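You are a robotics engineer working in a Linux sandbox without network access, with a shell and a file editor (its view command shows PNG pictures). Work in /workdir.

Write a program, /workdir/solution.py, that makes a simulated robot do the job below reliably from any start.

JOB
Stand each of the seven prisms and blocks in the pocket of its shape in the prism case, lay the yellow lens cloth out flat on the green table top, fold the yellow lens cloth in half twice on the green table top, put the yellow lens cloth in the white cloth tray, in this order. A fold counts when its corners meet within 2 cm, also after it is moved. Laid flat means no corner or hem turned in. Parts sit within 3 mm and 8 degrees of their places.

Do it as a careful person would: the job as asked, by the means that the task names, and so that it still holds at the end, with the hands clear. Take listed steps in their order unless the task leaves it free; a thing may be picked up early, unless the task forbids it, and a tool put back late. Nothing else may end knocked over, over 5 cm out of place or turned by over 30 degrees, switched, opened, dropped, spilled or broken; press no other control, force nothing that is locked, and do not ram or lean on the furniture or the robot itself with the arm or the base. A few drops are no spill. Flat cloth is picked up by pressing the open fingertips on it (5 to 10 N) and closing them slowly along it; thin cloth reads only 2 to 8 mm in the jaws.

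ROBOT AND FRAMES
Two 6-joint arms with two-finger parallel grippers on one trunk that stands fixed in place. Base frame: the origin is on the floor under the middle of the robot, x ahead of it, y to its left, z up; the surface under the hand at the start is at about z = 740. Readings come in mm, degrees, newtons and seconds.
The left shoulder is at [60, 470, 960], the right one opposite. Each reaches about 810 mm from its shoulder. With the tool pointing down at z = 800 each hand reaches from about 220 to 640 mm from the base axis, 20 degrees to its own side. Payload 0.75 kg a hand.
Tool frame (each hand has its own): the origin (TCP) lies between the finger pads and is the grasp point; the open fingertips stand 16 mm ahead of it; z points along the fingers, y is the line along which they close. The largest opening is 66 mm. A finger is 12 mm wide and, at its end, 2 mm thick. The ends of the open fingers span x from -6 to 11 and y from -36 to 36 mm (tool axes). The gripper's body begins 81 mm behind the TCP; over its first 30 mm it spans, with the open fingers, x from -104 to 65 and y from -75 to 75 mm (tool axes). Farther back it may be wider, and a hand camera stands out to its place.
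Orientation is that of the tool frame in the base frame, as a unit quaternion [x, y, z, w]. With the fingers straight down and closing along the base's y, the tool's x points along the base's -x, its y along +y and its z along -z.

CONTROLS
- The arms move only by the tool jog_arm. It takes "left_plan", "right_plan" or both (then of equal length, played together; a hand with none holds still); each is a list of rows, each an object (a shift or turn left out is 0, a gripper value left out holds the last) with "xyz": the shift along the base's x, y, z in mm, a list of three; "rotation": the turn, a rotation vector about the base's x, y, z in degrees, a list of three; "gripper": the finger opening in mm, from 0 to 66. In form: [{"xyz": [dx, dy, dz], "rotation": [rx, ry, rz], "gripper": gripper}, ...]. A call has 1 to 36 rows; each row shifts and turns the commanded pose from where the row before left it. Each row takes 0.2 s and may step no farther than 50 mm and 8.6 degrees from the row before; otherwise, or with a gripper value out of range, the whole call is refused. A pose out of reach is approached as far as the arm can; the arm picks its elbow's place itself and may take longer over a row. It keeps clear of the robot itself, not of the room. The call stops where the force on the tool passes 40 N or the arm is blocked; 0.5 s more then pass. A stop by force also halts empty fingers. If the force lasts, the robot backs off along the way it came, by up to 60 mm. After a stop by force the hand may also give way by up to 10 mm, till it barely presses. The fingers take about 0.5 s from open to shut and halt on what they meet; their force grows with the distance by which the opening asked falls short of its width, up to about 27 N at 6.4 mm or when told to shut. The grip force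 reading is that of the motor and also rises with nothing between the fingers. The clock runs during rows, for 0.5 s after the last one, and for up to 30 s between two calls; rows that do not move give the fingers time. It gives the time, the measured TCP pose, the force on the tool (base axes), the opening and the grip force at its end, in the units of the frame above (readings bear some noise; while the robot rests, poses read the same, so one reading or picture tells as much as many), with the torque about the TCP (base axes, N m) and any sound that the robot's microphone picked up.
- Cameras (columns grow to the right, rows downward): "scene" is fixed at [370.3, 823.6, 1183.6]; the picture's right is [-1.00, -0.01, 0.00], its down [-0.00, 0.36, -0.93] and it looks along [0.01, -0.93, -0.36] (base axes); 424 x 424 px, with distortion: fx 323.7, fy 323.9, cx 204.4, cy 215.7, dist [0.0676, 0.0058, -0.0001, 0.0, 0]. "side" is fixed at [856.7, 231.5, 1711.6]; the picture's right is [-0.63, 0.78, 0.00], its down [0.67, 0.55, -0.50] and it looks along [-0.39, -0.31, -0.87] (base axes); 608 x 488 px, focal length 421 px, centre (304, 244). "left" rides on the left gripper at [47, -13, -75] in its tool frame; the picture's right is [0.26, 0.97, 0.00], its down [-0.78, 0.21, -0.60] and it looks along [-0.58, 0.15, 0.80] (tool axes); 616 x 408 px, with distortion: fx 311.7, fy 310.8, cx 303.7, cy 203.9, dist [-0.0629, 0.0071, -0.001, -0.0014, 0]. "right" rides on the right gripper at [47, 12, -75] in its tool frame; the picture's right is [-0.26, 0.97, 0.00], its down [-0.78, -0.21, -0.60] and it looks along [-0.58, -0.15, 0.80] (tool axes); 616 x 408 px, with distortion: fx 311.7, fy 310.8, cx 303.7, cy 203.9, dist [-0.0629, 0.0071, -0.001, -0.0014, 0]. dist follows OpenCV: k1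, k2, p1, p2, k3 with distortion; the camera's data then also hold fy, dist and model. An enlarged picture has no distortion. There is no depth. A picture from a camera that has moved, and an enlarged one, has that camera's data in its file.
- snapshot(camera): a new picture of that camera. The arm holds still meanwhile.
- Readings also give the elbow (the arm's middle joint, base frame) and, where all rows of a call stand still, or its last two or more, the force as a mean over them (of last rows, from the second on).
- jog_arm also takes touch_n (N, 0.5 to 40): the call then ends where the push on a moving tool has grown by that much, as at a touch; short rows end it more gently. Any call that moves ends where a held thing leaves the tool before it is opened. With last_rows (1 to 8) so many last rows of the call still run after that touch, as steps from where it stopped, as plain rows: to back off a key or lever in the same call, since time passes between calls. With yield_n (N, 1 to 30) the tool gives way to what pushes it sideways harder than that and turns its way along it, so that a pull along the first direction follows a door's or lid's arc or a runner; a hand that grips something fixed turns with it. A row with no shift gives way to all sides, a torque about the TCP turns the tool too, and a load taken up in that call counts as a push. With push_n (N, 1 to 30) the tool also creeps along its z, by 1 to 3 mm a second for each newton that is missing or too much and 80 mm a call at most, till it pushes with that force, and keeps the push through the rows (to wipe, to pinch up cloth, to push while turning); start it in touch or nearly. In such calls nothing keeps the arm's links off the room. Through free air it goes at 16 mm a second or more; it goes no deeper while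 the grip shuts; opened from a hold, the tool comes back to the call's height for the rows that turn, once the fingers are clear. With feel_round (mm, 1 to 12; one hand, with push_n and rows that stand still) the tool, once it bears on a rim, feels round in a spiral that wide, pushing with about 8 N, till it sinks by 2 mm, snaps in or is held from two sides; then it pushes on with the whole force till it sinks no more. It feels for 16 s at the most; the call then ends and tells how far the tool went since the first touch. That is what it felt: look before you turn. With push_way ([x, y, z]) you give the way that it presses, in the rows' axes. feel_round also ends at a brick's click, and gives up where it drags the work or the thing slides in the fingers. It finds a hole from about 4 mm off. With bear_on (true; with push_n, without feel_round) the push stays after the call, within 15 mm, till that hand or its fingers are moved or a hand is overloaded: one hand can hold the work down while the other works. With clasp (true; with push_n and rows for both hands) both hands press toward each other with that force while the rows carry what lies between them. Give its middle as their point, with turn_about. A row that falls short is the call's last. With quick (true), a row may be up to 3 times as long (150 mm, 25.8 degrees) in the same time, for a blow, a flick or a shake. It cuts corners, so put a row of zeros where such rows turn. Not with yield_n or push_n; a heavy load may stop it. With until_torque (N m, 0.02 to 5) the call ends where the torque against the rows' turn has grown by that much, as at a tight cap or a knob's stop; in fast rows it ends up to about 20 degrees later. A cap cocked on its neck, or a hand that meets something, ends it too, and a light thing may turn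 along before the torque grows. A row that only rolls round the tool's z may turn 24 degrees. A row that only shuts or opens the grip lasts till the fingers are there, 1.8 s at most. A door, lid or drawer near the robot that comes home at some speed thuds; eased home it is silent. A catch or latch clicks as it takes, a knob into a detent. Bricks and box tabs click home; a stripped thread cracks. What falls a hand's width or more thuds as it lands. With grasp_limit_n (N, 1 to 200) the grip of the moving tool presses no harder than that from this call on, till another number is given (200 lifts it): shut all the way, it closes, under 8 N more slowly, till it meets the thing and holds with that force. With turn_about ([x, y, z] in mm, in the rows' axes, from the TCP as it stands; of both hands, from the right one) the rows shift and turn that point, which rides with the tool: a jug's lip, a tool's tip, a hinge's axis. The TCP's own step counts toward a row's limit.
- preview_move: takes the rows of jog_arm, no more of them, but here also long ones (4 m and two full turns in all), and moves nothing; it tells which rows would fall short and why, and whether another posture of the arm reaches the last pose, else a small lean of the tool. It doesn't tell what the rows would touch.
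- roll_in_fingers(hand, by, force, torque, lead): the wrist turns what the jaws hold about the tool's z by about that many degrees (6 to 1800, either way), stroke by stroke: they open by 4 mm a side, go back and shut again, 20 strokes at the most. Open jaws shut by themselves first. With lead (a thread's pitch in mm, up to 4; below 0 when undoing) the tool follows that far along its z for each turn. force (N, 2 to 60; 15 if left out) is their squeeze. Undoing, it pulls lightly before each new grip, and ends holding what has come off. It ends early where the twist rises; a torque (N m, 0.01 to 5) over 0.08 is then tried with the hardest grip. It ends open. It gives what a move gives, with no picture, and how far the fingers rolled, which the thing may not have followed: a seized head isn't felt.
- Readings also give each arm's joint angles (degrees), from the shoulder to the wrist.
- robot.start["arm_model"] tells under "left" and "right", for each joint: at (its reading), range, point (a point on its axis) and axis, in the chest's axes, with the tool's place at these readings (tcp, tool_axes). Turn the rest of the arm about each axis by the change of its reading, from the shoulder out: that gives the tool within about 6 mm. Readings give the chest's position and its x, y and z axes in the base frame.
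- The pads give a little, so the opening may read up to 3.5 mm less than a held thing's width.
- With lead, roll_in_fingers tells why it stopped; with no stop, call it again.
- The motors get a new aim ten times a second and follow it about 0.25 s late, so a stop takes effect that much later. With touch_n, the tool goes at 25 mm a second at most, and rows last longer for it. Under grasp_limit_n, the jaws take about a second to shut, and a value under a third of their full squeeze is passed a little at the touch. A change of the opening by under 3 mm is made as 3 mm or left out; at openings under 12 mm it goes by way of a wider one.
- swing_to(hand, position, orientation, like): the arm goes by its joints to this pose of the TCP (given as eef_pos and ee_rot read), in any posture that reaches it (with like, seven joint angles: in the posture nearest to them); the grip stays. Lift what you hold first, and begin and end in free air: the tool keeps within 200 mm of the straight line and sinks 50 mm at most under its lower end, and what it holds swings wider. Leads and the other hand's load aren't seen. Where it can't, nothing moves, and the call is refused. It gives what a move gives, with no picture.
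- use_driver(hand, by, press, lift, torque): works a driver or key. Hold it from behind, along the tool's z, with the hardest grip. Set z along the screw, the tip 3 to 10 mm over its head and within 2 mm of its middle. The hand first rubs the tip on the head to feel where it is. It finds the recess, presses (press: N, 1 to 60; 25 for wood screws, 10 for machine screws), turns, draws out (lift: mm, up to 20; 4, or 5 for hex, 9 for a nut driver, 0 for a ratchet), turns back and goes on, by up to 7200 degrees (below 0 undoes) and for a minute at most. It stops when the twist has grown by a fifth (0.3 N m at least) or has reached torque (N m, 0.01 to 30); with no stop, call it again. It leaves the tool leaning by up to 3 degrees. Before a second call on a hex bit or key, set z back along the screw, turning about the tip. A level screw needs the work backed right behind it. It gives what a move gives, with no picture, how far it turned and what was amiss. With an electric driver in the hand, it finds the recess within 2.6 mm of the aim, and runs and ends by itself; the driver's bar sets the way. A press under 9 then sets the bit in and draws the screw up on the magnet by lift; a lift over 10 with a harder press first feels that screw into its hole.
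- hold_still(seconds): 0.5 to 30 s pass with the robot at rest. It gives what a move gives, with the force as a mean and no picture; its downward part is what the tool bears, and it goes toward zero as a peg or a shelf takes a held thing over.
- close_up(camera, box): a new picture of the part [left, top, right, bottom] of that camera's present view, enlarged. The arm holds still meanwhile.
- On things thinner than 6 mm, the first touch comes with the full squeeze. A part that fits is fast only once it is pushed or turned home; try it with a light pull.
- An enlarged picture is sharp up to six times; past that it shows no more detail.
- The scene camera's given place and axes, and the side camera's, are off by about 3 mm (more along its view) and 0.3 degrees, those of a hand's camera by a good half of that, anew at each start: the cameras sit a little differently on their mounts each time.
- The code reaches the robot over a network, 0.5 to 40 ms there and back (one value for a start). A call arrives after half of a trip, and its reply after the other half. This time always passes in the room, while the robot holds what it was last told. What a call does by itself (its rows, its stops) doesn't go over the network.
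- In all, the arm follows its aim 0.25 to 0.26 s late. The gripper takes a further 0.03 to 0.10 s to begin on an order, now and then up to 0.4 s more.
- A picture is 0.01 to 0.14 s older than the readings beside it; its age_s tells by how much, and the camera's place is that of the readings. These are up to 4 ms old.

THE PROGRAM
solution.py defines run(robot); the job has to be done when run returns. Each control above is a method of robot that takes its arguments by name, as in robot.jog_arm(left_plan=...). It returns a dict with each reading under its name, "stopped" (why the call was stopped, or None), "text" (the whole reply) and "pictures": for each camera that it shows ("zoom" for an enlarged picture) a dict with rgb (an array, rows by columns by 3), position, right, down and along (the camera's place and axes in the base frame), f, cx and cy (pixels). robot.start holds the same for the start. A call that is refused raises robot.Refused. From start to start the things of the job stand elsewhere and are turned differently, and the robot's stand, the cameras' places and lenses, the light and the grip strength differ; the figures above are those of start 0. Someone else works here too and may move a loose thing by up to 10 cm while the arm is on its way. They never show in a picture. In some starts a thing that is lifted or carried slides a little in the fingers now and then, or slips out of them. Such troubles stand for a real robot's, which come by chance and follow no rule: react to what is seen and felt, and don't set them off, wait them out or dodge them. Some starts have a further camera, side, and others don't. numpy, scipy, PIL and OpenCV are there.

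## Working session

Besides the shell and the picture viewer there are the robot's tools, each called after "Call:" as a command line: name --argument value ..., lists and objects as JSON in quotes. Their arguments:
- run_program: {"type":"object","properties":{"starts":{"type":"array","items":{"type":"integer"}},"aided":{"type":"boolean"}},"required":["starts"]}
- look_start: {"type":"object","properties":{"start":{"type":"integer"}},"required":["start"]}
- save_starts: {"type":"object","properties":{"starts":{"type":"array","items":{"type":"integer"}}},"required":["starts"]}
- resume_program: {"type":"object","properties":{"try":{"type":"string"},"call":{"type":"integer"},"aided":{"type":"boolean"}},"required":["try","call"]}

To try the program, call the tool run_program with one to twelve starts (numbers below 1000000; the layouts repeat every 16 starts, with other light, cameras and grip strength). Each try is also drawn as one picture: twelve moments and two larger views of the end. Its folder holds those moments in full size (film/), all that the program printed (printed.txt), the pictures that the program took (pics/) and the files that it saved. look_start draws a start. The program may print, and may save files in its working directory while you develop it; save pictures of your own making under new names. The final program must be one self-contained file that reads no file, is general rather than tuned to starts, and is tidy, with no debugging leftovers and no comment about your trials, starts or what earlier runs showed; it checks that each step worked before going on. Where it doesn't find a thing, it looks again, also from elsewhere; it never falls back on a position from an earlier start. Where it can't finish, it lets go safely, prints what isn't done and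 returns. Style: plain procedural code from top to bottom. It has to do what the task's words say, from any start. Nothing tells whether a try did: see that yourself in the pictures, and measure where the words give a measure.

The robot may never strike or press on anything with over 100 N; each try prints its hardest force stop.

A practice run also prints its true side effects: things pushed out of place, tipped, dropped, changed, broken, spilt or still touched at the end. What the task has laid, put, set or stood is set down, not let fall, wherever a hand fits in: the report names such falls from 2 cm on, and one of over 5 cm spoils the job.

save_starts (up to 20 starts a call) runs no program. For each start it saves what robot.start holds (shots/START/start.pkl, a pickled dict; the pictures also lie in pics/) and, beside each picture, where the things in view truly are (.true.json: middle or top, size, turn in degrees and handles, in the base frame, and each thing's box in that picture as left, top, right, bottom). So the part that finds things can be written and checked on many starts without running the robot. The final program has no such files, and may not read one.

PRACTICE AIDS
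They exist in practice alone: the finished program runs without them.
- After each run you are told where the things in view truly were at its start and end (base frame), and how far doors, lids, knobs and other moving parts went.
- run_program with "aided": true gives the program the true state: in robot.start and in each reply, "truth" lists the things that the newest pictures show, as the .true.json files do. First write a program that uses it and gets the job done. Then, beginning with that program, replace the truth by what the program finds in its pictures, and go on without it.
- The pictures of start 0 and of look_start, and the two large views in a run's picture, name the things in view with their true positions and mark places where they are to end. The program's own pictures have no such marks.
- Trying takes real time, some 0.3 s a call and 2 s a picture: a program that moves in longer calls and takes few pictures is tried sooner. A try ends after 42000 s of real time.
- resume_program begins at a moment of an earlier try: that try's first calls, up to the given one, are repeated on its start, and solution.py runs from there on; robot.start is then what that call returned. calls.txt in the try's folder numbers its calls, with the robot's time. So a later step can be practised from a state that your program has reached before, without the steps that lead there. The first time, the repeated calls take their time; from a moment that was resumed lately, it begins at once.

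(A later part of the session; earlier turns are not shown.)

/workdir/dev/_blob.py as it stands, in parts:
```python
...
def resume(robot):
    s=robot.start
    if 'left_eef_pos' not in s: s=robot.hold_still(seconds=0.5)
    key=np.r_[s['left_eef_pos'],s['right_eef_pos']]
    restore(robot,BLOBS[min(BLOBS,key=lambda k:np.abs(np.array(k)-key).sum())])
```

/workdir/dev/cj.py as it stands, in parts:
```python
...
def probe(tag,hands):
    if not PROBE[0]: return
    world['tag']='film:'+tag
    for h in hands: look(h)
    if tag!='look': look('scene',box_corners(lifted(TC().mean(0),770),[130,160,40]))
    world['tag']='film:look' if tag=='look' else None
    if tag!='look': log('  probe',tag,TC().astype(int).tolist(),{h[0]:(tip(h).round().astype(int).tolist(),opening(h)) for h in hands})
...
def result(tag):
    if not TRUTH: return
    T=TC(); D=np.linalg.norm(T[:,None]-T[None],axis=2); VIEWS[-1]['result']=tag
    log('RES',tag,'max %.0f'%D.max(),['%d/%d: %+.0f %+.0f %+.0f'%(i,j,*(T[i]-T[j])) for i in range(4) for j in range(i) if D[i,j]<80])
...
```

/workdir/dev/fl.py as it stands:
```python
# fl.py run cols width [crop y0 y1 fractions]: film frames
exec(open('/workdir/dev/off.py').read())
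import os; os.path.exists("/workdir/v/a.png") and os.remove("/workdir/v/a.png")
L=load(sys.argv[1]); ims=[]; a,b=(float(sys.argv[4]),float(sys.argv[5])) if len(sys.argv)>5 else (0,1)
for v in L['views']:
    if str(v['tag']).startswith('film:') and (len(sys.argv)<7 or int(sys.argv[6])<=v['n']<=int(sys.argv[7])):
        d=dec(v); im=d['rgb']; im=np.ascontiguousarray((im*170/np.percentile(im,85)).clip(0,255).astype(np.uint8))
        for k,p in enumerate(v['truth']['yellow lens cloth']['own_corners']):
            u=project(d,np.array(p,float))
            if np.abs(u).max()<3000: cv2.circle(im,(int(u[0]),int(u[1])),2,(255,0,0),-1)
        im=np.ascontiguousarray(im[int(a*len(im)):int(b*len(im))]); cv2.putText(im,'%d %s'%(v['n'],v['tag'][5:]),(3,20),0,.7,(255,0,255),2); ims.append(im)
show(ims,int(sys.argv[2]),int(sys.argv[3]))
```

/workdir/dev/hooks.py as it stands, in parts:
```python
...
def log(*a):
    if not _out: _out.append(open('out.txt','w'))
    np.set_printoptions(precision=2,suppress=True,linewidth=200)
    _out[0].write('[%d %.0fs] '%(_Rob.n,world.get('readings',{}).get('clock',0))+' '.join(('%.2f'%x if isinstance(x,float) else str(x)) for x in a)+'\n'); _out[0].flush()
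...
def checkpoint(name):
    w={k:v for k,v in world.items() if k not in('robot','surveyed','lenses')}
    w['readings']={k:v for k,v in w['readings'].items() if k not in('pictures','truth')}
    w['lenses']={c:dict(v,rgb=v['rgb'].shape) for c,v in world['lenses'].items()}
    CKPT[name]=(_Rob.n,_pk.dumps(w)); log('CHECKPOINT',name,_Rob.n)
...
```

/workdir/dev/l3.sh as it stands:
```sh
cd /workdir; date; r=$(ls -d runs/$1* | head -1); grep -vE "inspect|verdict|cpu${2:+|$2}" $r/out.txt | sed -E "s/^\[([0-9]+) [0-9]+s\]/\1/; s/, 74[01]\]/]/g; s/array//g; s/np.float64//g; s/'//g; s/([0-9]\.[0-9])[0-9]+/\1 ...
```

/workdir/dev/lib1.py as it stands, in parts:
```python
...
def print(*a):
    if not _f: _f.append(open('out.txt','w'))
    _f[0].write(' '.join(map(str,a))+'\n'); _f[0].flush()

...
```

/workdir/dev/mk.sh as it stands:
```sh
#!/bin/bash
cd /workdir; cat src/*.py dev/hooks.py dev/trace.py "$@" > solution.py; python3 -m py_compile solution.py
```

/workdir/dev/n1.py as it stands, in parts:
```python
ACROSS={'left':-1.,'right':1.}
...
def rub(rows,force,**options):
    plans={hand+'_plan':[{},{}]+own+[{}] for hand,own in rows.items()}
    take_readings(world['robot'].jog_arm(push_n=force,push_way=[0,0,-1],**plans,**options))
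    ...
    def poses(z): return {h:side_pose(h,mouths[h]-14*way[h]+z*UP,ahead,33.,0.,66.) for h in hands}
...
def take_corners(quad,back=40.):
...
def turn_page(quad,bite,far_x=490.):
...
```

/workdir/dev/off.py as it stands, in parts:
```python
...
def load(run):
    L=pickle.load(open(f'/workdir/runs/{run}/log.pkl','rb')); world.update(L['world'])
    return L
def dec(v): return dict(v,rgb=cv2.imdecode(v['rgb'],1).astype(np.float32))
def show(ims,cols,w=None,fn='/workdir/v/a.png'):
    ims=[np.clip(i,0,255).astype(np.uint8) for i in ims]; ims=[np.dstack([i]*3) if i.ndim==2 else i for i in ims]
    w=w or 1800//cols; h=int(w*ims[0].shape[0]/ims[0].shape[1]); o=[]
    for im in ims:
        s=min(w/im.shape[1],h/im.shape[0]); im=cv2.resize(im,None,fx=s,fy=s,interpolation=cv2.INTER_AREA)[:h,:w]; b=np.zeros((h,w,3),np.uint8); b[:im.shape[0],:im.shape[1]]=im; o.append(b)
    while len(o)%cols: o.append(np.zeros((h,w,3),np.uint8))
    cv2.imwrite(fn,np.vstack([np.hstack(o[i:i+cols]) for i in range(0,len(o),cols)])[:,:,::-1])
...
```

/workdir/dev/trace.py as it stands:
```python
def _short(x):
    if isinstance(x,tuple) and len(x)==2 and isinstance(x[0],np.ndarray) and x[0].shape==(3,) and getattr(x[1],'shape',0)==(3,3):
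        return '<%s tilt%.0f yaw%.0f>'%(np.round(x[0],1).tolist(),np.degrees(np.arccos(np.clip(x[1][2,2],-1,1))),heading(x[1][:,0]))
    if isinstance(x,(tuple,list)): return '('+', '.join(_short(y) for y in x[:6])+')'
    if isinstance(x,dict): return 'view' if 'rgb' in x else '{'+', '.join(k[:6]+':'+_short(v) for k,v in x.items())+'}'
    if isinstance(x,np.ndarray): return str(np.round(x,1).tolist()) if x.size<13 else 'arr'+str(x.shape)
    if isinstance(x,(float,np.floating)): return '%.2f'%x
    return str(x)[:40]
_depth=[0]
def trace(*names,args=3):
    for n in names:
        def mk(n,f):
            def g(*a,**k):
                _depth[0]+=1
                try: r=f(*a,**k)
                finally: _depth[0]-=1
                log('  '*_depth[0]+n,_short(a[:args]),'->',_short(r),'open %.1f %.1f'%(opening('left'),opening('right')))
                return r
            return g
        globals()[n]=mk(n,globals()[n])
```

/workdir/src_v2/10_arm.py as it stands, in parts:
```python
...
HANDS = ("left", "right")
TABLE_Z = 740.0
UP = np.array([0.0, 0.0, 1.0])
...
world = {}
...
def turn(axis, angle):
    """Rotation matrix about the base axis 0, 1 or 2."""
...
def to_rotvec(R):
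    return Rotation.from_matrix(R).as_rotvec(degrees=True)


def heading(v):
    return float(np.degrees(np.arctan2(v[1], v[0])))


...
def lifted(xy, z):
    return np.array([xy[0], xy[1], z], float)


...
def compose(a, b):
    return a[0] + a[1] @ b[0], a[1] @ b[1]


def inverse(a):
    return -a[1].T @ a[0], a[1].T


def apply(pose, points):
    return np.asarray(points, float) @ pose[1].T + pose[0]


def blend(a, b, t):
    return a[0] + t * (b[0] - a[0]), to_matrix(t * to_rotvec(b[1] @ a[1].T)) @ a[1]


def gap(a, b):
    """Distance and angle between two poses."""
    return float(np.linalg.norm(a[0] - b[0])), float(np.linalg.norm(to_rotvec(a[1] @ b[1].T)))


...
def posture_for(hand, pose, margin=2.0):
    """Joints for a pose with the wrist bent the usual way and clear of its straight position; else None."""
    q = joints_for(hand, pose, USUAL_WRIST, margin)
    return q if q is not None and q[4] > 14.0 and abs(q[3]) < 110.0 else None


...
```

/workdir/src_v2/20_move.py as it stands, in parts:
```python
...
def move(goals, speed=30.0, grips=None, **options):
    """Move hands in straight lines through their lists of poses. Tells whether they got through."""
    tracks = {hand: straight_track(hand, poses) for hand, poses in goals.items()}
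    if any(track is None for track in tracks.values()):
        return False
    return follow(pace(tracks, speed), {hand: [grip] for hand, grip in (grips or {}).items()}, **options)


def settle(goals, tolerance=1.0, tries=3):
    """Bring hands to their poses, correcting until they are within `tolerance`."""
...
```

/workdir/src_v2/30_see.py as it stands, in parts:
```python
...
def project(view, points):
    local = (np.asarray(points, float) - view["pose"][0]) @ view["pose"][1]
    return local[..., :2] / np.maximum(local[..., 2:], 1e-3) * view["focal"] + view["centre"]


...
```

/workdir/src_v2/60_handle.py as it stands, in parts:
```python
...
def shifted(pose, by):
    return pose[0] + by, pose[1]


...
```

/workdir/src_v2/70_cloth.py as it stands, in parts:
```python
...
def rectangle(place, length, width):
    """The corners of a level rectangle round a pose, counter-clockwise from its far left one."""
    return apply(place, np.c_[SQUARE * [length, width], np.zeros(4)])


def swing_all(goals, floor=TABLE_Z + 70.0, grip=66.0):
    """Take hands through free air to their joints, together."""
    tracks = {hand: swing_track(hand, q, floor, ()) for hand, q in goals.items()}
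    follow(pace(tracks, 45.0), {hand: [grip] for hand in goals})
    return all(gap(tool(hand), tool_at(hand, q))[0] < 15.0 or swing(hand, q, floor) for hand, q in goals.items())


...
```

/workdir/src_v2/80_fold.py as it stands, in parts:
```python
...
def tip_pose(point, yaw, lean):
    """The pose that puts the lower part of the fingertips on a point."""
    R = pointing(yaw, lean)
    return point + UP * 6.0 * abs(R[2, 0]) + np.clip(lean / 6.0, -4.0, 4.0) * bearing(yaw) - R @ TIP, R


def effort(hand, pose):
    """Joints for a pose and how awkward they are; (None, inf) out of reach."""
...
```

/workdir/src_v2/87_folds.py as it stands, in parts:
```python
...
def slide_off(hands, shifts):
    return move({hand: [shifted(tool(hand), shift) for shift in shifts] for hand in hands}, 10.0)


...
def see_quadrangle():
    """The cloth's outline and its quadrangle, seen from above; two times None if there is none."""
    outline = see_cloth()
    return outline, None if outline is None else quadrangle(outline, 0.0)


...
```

```bash
cd /workdir && dev/l3.sh 087; python3 dev/fl.py 087_start68 6 320
```

```text
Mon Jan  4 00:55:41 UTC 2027
528 SEE area 0.4 [129. 291. 136. 290.] 13.4 ([[488,-259,743|475,21,750|467,26|466,-256,750]],0.5,757.0)
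528 [[475.0,28.0|336.0,28.0|339.0,-265.0|489.0,-266.0]]
536 probe dragged [[585,-95|438,55,750|428,56|570,-113,750]] {l: ([347,472,1007],66.0),r: ([423,-98,745],61.9)}
540 SEE area 0.4 [132. 282. 142. 218.] 24.7 ([[587,-95,742|438,56,750|428,56|571,-114,749]],0.4,770.0)
540 [[419.0,57.0|293.0,-13.0|493.0,-238.0|575.0,-113.0]]
540 RES turned max 222 [2/1: -10 +0 -9,3/0: -16 -19 +7]
540 CHECKPOINT turned 540
548 probe rucked [[595,-94,742|426,63,749|413,62|578,-112,747]] {l: ([343,-3,745],36.4),r: ([521,-185,743],36.1)}
549 mid {left: ([ 48.3 ,-15.7, 0. ]),right: ([59.8, 5.4, 0. ])}
549 Traceback (most recent call last):
 File "solution.py",line 2695,in dev_run
 try: fn(_Rob(robot))
 ~~^^^^^^^^^^^^^
 File "solution.py",line 2890,in main
 bite=take_corners(q)
 File "solution.py",line 2853,in take_corners
 ok=slip_in({h:apply(F[h|back+3.,0.,0.]) for h in HANDS},ahead)
 File "solution.py",line 2828,in slip_in
 swing_all({h:joints_for(h,p,USUAL_WRIST) for h,p in poses(50.).items()},TABLE_Z+45.)
 ~~~~~~~~~^^^^^^^^^^^^^^^^^^^^^^^^^^^^^^^^^^^^^^^^^^^^^^^^^^^^^^^^^^^^^^^^^^^^^^^^^^^
 File "solution.py",line 1489,in swing_all
 tracks = {hand: swing_track(hand,q,floor,()) for hand,q in goals.items()}
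 ~~~~~~~~~~~^^^^^^^^^^^^^^^^^^^^
 File "solution.py",line 376,in swing_track
 track = np.linspace(world[hand]["q"],goal,25)
 delta = np.subtract(stop,start,dtype=type(dt))
TypeError: unsupported operand type(s) for -: NoneType and float
```

View /workdir/v/a.png

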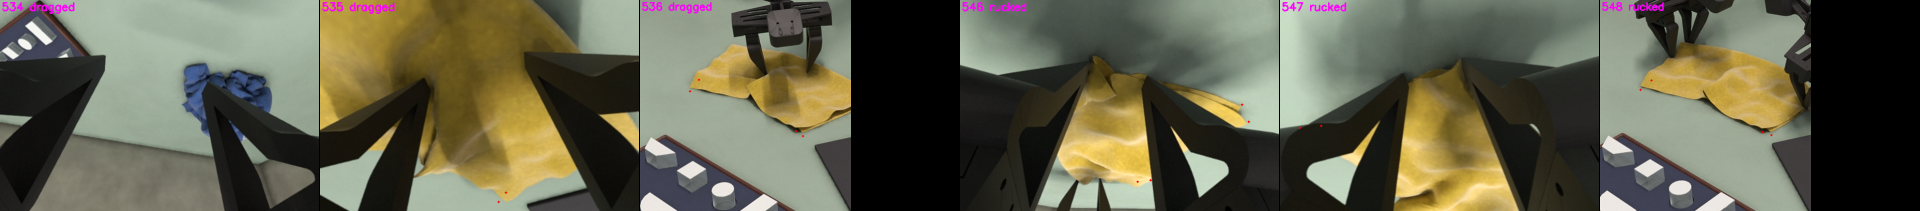

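```bash
cd /workdir && cat >> dev/n1.py <<'E'
def rows_through(poses):
    return [{'xyz':(b[0]-a[0]).tolist(),'rotation':to_rotvec(b[1]@a[1].T).tolist()} for a,b in zip(poses,poses[1:])]
def swivel(first,last,spots):
    """slide the cloth under both hands from one pose to another; spots in its frame"""
    n=int(max(gap(first,last)[0]/8.,gap(first,last)[1]/3.5))+1; frames=[blend(first,last,t) for t in np.linspace(0,1,n+1)]
    twist=to_rotvec(last[1]@first[1].T)[2]; paths={}
    for h,spot in spots.items():
        outward=heading(apply(frames[n//2],spot)-world[h]['shoulder'])-twist/2; best=(np.inf,None)
        for off,lean in itertools.product((0,-20,20),(0,15,30,42)):
            own=compose(inverse(first),tip_pose(apply(first,spot)+2*UP,outward+off,lean))
            cost=sum(effort(h,compose(f,own))[1] for f in (frames[0],frames[n//2],frames[-1]))+.2*lean+.1*abs(off)
            if cost<best[0]: best=(cost,own,off,lean)
        log('swivel',h,best[0],best[2:]); paths[h]=[compose(f,best[1]) for f in frames]
    swing_all({h:posture_for(h,shifted(p[0],45*UP)) for h,p in paths.items()},TABLE_Z+45.,50.)
    settle({h:shifted(p[0],10*UP) for h,p in paths.items()},1.5,2); move({h:[shifted(p[0],-UP)] for h,p in paths.items()},4.)
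    rub({h:rows_through(p) for h,p in paths.items()},2.)
    probe('swivelled',HANDS); slide_off(HANDS,[40*UP]); world['cloth']=last[0]
E
cat > dev/e72.py <<'E'
def main(robot):
    resume(robot); o,q=see_quadrangle(); log(q.round().tolist())
    mid=lifted(q.mean(0),TABLE_Z); a=heading(q[0]+q[1]-q[2]-q[3])
    swivel((mid,turn(2,a-90.)),(np.array([425.,-90,740]),turn(2,90.)),{h:np.array([0,-ACROSS[h]*100.,0]) for h in HANDS})
    o,q=see_quadrangle(); log(q.round().tolist()); result('turned'); checkpoint('turned')
    bite=take_corners(q)
    if not bite: return
    checkpoint('held')
    log('turned',turn_page(q,bite,480.)); o,q=see_quadrangle(); result('fold2'); checkpoint('packet')
E
dev/mk.sh dev/_blob.py dev/cj.py dev/n1.py dev/e72.py
```

```text
(no output)
```

Call:
resume_program --try "086_start68" --call 525 --aided true

```text
start 68: the program ran to its end; ended at 792 s after 44 calls; force stops 0; side effects: optics tray was pushed out of place; lens cloth is still touched; picture: runs/088_start68/film.png
truly, at the start (base frame, mm): prism case middle [584.0, 200.0, 749.0], turned -50.0 degrees; triangular prism middle [313.0, 132.0, 761.0], turned -165.0 degrees; half round block middle [294.0, 276.0, 761.0], turned -88.0 degrees; right angle prism middle [357.0, 328.0, 761.0], turned -38.0 degrees; oblong block middle [303.0, 211.0, 761.0], turned -8.0 degrees; round rod lens middle [381.0, 122.0, 761.0], turned -80.0 degrees; splitter cube middle [359.0, 240.0, 761.0], turned -60.0 degrees; trapezoid prism middle [370.0, 178.0, 761.0], turned -92.0 degrees; yellow lens cloth middle [596.0, -466.0, 757.0], its own corners [[605.0, -364.0, 743.0], [602.0, -464.0, 741.0], [629.0, -601.0, 741.0], [539.0, -517.0, 753.0]], 22% lying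 open; green table top top [635.0, 150.0, 740.0], turned -90.0 degrees; white cloth tray inside top [385.0, -420.0, 743.0], turned -83.0 degrees; white cloth tray middle [385.0, -420.0, 752.0], turned -83.0 degrees; black pad middle [334.0, 207.0, 743.0], turned -80.0 degrees
truly, at the end (base frame, mm): prism case middle [593.0, 196.0, 749.0], turned -50.0 degrees; triangular prism middle [562.0, 278.0, 762.0], turned -170.0 degrees; half round block middle [619.0, 224.0, 762.0], turned -50.0 degrees; right angle prism middle [675.0, 154.0, 762.0], turned -50.0 degrees; oblong block middle [505.0, 245.0, 762.0], turned 130.0 degrees; round rod lens middle [542.0, 204.0, 762.0], turned -51.0 degrees; splitter cube middle [578.0, 160.0, 762.0], turned 130.0 degrees; trapezoid prism middle [622.0, 108.0, 762.0], turned -51.0 degrees; yellow lens cloth middle [322.0, -108.0, 755.0], its own corners [[474.0, -60.0, 743.0], [203.0, -29.0, 796.0], [192.0, -44.0, 716.0], [465.0, -81.0, 750.0]], 45% lying open; green table top top [635.0, 150.0, 740.0], turned -90.0 degrees; white cloth tray inside top [391.0, -526.0, 743.0], turned -84.0 degrees; black pad middle [334.0, 207.0, 743.0], turned -80.0 degrees; white cloth tray middle [391.0, -526.0, 752.0], turned -84.0 degrees
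solution.py:2867: RuntimeWarning: Mean of empty slice.
  T=TC(); c={h:lifted(T[ids[h]].mean(0),TABLE_Z) for h in HANDS}; a=heading(c['left']-c['right'])-90.
  ret = um.true_divide(
  r = _umath_linalg.det(a, signature=signature)
    raise LinAlgError("SVD did not converge")
numpy.linalg.LinAlgError: SVD did not converge
```

```bash
cd /workdir && dev/l3.sh 088; python3 dev/fl.py 088_start68 6 320
```

```text
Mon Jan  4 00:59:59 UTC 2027
528 SEE area 0.4 [128. 291. 133. 292.] 12.6 ([[488,-259,743|475,21,750|467,26|466,-256,750]],0.5,757.0)
528 [[472.0,28.0|336.0,28.0|339.0,-264.0|489.0,-267.0]]
528 swivel left 24.6 (-20,15)
528 swivel right 17.3 (-20,15)
536 probe swivelled [[578,-32,743|293,-18,750|287,-26|571,-53,750]] {l: ([332,-92,748],49.9),r: ([524,-90,747],50.2)}
540 SEE area 0.4 [279. 130. 288. 141.] 13.6 ([[576,-30,743|293,-17,750|287,-25|569,-51,750]],0.5,757.0)
540 [[574.0,-24.0|285.0,-13.0|273.0,-155.0|563.0,-176.0]]
540 RES turned max 289 [2/1: -6 -8 -9,3/0: -7 -21 +7]
540 CHECKPOINT turned 540
548 probe rucked [[575,-40,743|323,-24|312,-31|567,-62,749]] {l: ([341,-37,749],36.7),r: ([326,-139,747],34.6)}
549 mid {left: ([ 57.1,-21.8, 0. ]),right: ([52.3,19.5, 0. ])}
556 probe before [[573,-42,743|299,-19|297,-32|566,-63,749]] {l: ([329,-22,772],65.5),r: ([315,-152,770],66.0)}
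560 probe in [[573,-42,743|296,-23,743|297,-29|566,-63,749]] {l: ([324,-55,772],65.8),r: ([318,-117,769],65.8)}
565 probe shut [[573,-41,743|299,-23,754|296,-28,744|566,-63,749]] {l: ([325,-43,751],8.3),r: ([318,-128,745],3.1)}
565 bite True {left: ([ 40. ,-28.7, 0. ]),right: ([40. ,30.0, 0. ])} [8.3,3.1]
565 CHECKPOINT held 565
569 probe drawn [[474,-60,743|203,-29,796|192,-44,716|465,-81,750]] {l: ([230,-37,781],8.6),r: ([219,-126,781],2.1)}
569 goal {left: ([ nan, nan,740.]),right: ([ nan, nan,740.])} nan
569 Traceback (most recent call last):
 File "solution.py",line 2695,in dev_run
 try: fn(_Rob(robot))
 ~~^^^^^^^^^^^^^
 File "solution.py",line 2910,in main
 log(turned,turn_page(q,bite,480.)); o,q=see_quadrangle(); result(fold2); checkpoint(packet)
 ~~~~~~~~~^^^^^^^^^^^^^
 File "solution.py",line 2873,in turn_page
 if not move(P,14.): return False
 ~~~~^^^^^^^
 File "solution.py",line 315,in move
 tracks = {hand: straight_track(hand,poses) for hand,poses in goals.items()}
 ~~~~~~~~~~~~~~^^^^^^^^^^^^^
 File "solution.py",line 306,in straight_track
 ahead = joints_for(hand,blend(origin,goal,t),track[-1],margin=0.5)
 ~~~~~^^^^^^^^^^^^^^^^^
 File "solution.py",line 81,in blend
 return a[0] + t * (b[0] - a[0]),to_matrix(t * to_rotvec(b[1] @ a[1].T)) @ a[1]
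 ~~~~~~~~~^^^^^^^^^^^^^^^
 File "solution.py",line 44,in to_rotvec
 return Rotation.from_matrix(R).as_rotvec(degrees=True)
 ~~~~~~~~~~~~~~~~~~~~^^^
 File "scipy/spatial/transform/_rotation.pyx",line 1159,in scipy.spatial.transform._rotation.Rotation.from_matrix
 u,s,vh = gufunc(a,signature=signature)
 ~~~~~~^^^^^^^^^^^^^^^^^^^^^^^^
 raise LinAlgError("SVD did not converge")
numpy.linalg.LinAlgError: SVD did not converge
```

View /workdir/v/a.png

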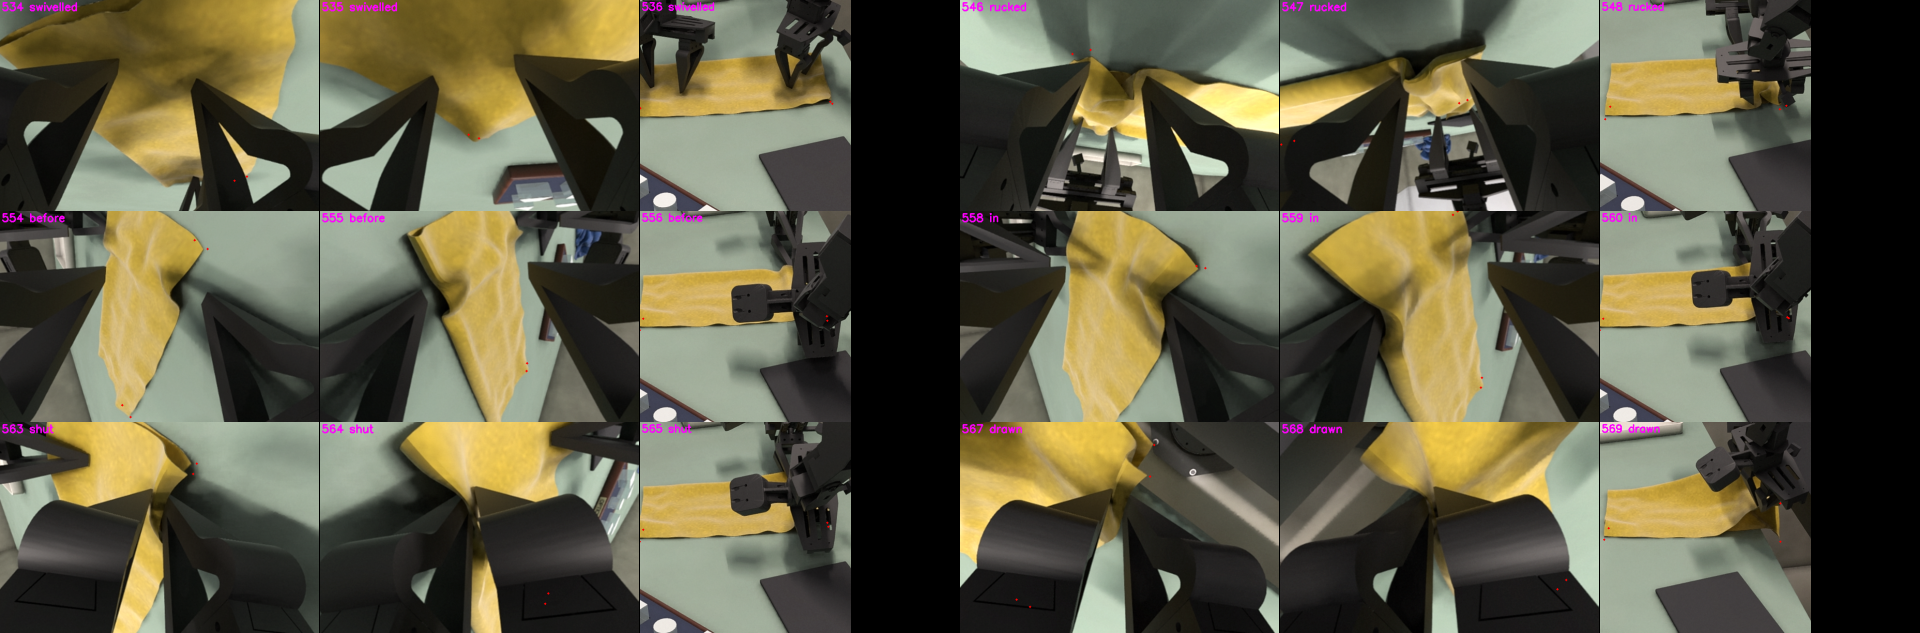

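```bash
cd /workdir && cat > dev/fz.py <<'E'
# fz.py run cols width n[:x0:y0:x1:y1]... : chosen views, cropped
exec(open('/workdir/dev/off.py').read())
L=load(glob.glob('/workdir/runs/'+sys.argv[1]+'*')[0].split('/')[-1]); ims=[]
for a in sys.argv[4:]:
    a=list(map(int,a.split(':'))); v=[v for v in L['views'] if v['n']==a[0]][0]; d=dec(v); im=d['rgb']
    im=np.ascontiguousarray((255*(im*190/np.percentile(im,90)/255).clip(0,1)**.7).astype(np.uint8))
    for p in v['truth'].get('yellow lens cloth',{}).get('own_corners',[]):
        u=project(d,np.array(p,float))
        if np.abs(u).max()<3000: cv2.circle(im,(int(u[0]),int(u[1])),1,(255,0,0),-1)
    if len(a)>1: im=im[a[2]:a[4],a[1]:a[3]]
    ims.append(cv2.resize(im,None,fx=3,fy=3,interpolation=cv2.INTER_CUBIC))
show(ims,int(sys.argv[2]),int(sys.argv[3]))
E
python3 dev/fz.py 088 3 520 546:120:60:420:260 554:170:0:470:200 558:170:20:470:220 563:170:0:470:200 555:120:0:420:200 559:120:20:420:220
```

```text
(no output)
```

View /workdir/v/a.png

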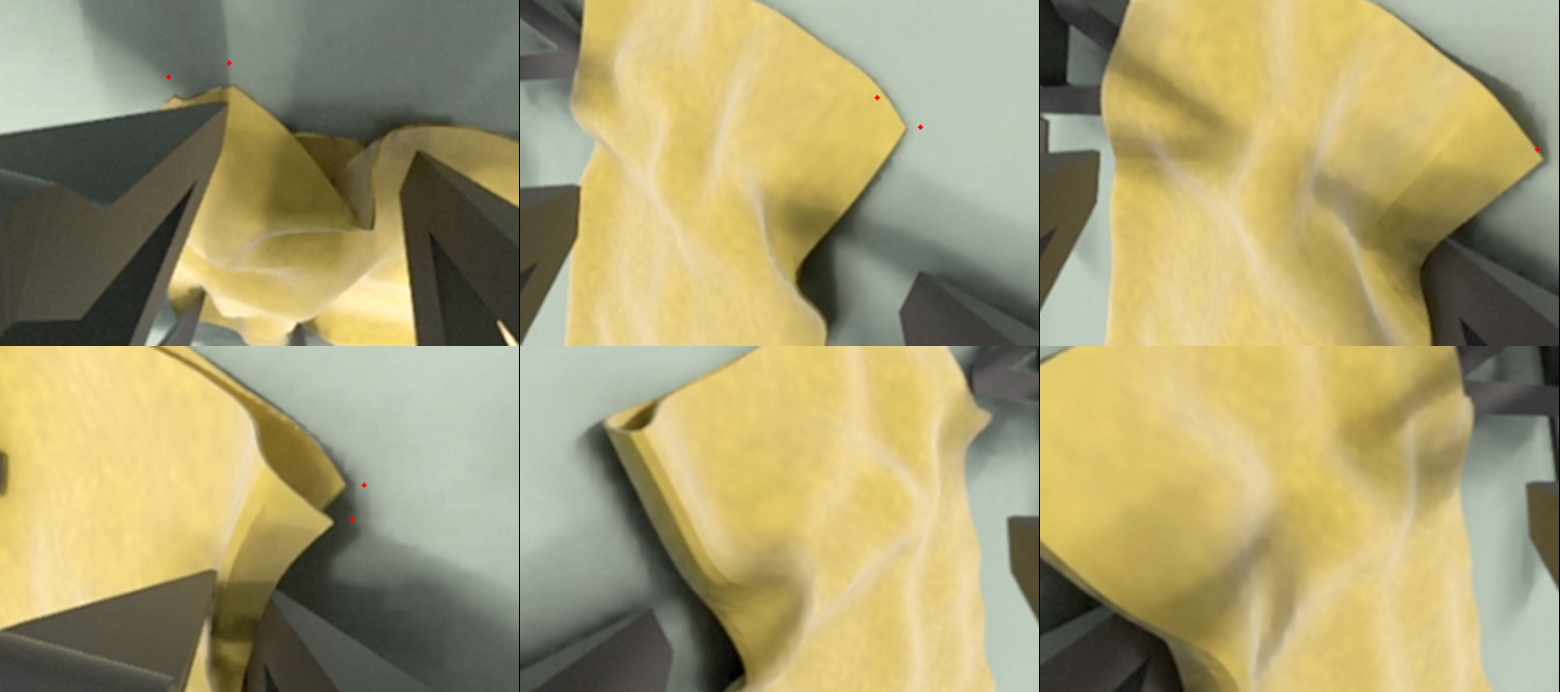

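```bash
cd /workdir && grep -h "place \[" runs/085*/out.txt runs/077*/out.txt | sed -E 's/^\[[^]]*\]//; s/ +/ /g; s/ 74[03]\. ?\]/]/g; s/([0-9])\.[0-9]*/\1/g' | cut -c1-120; cat > /tmp/f2.py <<'E'
exec(open('/workdir/dev/off.py').read())
for n in range(16):
    d=json.load(open(f'/workdir/shots/{n}/pics/000_scene.true.json')); T={t['name']:t for t in d['things']}; o=[]
    for k in ('black pad','prism case','white cloth tray'):
        t=T.get(k)
        if t is None: o.append(None); continue
        r=rectangle((np.array(t['centre']),turn(2,t['yaw'])),*t['size'][:2])
        o.append((r[r[:,1].argmin() if k[0]!='w' else r[:,1].argmax(),:2].round().astype(int).tolist(), r[r[:,0].argmin(),:2].round().astype(int).tolist()))
    print(n,*o)
E
python3 /tmp/f2.py; grep -n "def obstacles" -A16 src/60_handle.py; grep -n "def finger_mask" -A14 src/*.py; grep -n "def table_and_glass" -A12 src/*.py;  grep -n "def along_outline" -A14 src/*.py; grep -n "def share_seen" -A12 src/*.py
```

```text
 place [372 -60] [420 -10] 0 tray [ 370 -226] 6
 place [372 -60] [420 -50] 0 tray [ 350 -228] 6
 place [ 372 -120] [ 420 -180] 0 tray [ 394 -422] -6
 place [ 372 -130] [ 410 -190] 0 tray [ 380 -446] 6
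 place [372 -60] [420 0] 0 tray [ 382 -244] -18
 place [ 372 -100] [ 420 -175] 0 tray [ 370 -388] 12
 place [372 -60] [420 0] 0 tray [ 380 -166] -13
 place [ 372 -100] [ 420 -115] 0 tray [ 378 -416] 6
 place [372 -60] [420 0] 0 tray [ 386 -196] -9
 place [372 -60] [420 0] 0 tray [ 372 -212] 15
 place [372 -60] [420 0] 0 tray [ 394 -218] -13
 place [372 -60] [420 -25] 0 tray [ 386 -242] 13
 place [358 -60] [420 0] 0 tray [ 364 -244] 6
 place [358 -60] [420 0] 0 tray [ 368 -214] 6
 place [358 -80] [ 450 -105] 5 tray [ 340 -386] -10
 place [ 358 -140] [ 420 -180] 0 tray [ 390 -426] -6
 place [ 358 -140] [ 410 -190] 0 tray [ 378 -448] 6
 place [358 -60] [420 0] 0 tray [ 382 -246] -18
 place [ 358 -100] [ 420 -170] 0 tray [ 372 -390] 10
 place [358 -60] [420 0] 0 tray [ 384 -160] -13
 place [ 358 -110] [ 420 -120] 0 tray [ 378 -420] 6
 place [358 -60] [420 0] 0 tray [ 378 -208] 13
 place [358 -60] [420 0] 0 tray [ 394 -222] -13
 place [358 -60] [420 0] 0 tray [ 388 -144] 18
0 ([398, 75], [272, 325]) ([587, -37], [458, 46]) ([473, -341], [264, -356])
1 ([398, 275], [272, 525]) ([601, 211], [452, 416]) ([311, -114], [253, -316])
2 ([402, 76], [278, 326]) ([596, -1], [464, 79]) ([452, -269], [246, -309])
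3 ([398, 275], [272, 525]) ([705, 265], [455, 305]) ([308, -36], [257, -239])
4 ([294, 73], [251, 319]) ([607, 53], [443, 248]) ([476, -303], [268, -329])
5 ([398, 275], [272, 525]) ([512, 208], [485, 460]) ([305, -76], [275, -284])
6 ([398, 275], [272, 525]) ([514, 282], [461, 530]) ([456, -81], [253, -132])
7 ([283, 267], [257, 516]) ([504, 136], [469, 387]) ([291, -80], [254, -287])
8 ([402, 278], [276, 528]) ([488, 222], [461, 474]) ([312, -96], [268, -302])
9 ([397, 274], [272, 276]) ([568, 243], [438, 461]) ([454, -15], [255, -80])
10 ([394, 274], [269, 276]) ([674, 341], [425, 390]) ([461, -94], [253, -120])
11 ([398, 275], [272, 525]) ([584, 175], [445, 240]) ([463, -117], [260, -168])
12 ([273, 269], [264, 519]) ([461, 290], [459, 444]) ([452, -132], [244, -154])
13 ([386, 272], [261, 274]) ([513, 279], [441, 415]) ([463, -106], [254, -125])
14 ([348, 125], [222, 375]) ([517, 108], [410, 339]) ([256, -264], [216, -470])
15 ([268, 69], [263, 319]) ([555, -13], [430, 78]) ([302, -315], [276, -523])
42:def obstacles(but):
43-    """Points on all that stands about, except for the prism `but`."""
44-    poses = dict(world["loose"], **{name: seat(name) for name in world["seated"]})
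45-    points = [apply(pose, wire_frame(name, 4.0)[0]) for name, pose in poses.items() if name != but]
46-    lid = grid_on(-CASE_HALF, CASE_HALF + 0.1, 7.0, 0.0).reshape(-1, 3)
47-    return np.concatenate(points + [apply(world["case"], lid), PLATFORM])
48-
49-
50-def across(name, angle, point):
51-    """Middle and width of a prism along a closing direction."""
52-    extent = (OUTLINES[name] - point) @ bearing(angle)[:2]
53-    return lifted(point, 0.0) + bearing(angle) * (extent.max() + extent.min()) / 2, np.ptp(extent)
54-
55-
56-def upright_holds(name):
57-    """Holds on a prism's upper half: (the tool's pose in the prism's frame, width, cost)."""
58-    for (angle, point, unsteady), side, lean in itertools.product(
src/50_prisms.py:39:def finger_mask(view):
src/50_prisms.py-40-    mask = np.zeros(view["rgb"].shape[:2], np.uint8)
src/50_prisms.py-41-    if view["camera"] in HANDS:
src/50_prisms.py-42-        hand = compose(view["pose"], inverse(camera_mount(view["camera"])))
src/50_prisms.py-43-        for side, k in itertools.product((-1, 1), range(3)):
src/50_prisms.py-44-            corners = np.concatenate([finger_corners(section, view["opening"], side) for section in FINGER[k:k + 2]])
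src/50_prisms.py-45-            pixels = project(view, apply(hand, corners)).clip(-2e4, 2e4)
src/50_prisms.py-46-            cv2.fillConvexPoly(mask, cv2.convexHull(pixels.astype(np.int32)), 1)
src/50_prisms.py-47-        rim = int(view["focal"] / 70) * 2 + 1
src/50_prisms.py-48-        mask = cv2.dilate(mask, np.ones((rim, rim), np.uint8))
src/50_prisms.py-49-    return mask > 0
src/50_prisms.py-50-
src/50_prisms.py-51-
src/50_prisms.py-52-def table_and_glass(view):
src/50_prisms.py-53-    """Masks of the bare table and of what is paler than it without being as dark as the pad."""
src/50_prisms.py:52:def table_and_glass(view):
src/50_prisms.py-53-    """Masks of the bare table and of what is paler than it without being as dark as the pad."""
src/50_prisms.py-54-    r, g, b = np.moveaxis(cv2.GaussianBlur(view["rgb"], (0, 0), 0.8) + 4.0, -1, 0).clip(1.0)
src/50_prisms.py-55-    green, blue = np.log(g * g / (r * b)) / 2, np.log(b / r)
src/50_prisms.py-56-    greenish = (green > 0.06) & (np.abs(blue) < 0.35) & (g > 60)
src/50_prisms.py-57-    if greenish.sum() < 500:
src/50_prisms.py-58-        return np.zeros_like(greenish), np.zeros_like(greenish)
src/50_prisms.py-59-    fade, light = 1 - green / np.median(green[greenish]), g / np.median(g[greenish])
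src/50_prisms.py-60-    neutral = np.abs(blue - np.median(blue[greenish])) < 0.25
src/50_prisms.py-61-    glass = neutral & (fade > 0.2) & (fade < 1.4) & ((light > 0.55) | ((fade < 0.8) & (light > 0.3)))
src/50_prisms.py-62-    return neutral & (fade <= 0.2) & (light > 0.3), glass
src/50_prisms.py-63-
src/50_prisms.py-64-
src/40_case.py:38:def along_outline(outline, spacing, inset):
src/40_case.py-39-    """Points and tangents along the sides of a level outline, keeping off its corners."""
src/40_case.py-40-    points, tangents = [], []
src/40_case.py-41-    for a, b in zip(outline, np.roll(outline, -1, axis=0)):
src/40_case.py-42-        length = np.linalg.norm(b - a)
src/40_case.py-43-        for s in np.linspace(inset, length - inset, int(length / spacing)) if length > 9 else [length / 2]:
src/40_case.py-44-            points.append(lifted(a + (b - a) * s / length, 0.0))
src/40_case.py-45-            tangents.append(lifted((b - a) / length, 0.0))
src/40_case.py-46-    return np.array(points), np.array(tangents)
src/40_case.py-47-
src/40_case.py-48-
src/40_case.py-49-def pocket_outline(name):
src/40_case.py-50-    return grown(OUTLINES[name], POCKET_PLAY) + POCKETS[name]
src/40_case.py-51-
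src/40_case.py-52-
src/50_prisms.py:65:def share_seen(views, masks, points):
src/50_prisms.py-66-    """For each point: the share of the views that show it in their mask, and how many views show it at all."""
src/50_prisms.py-67-    votes, count = 0.0, 0.0
src/50_prisms.py-68-    for view, mask in zip(views, masks):
src/50_prisms.py-69-        pixels = project(view, points)
src/50_prisms.py-70-        free = ~finger_mask(view)
src/50_prisms.py-71-        votes, count = votes + sample(mask & free, pixels), count + sample(free, pixels)
src/50_prisms.py-72-    return votes / np.maximum(count, 0.5), count
src/50_prisms.py-73-
src/50_prisms.py-74-
src/50_prisms.py-75-def glass_spots(views, z):
src/50_prisms.py-76-    """Places at the height z where the views agree on a pale thing of a prism's size; the surest first."""
src/50_prisms.py-77-    grid = grid_on((190, -250), (850, 950), 2.0, z)
```

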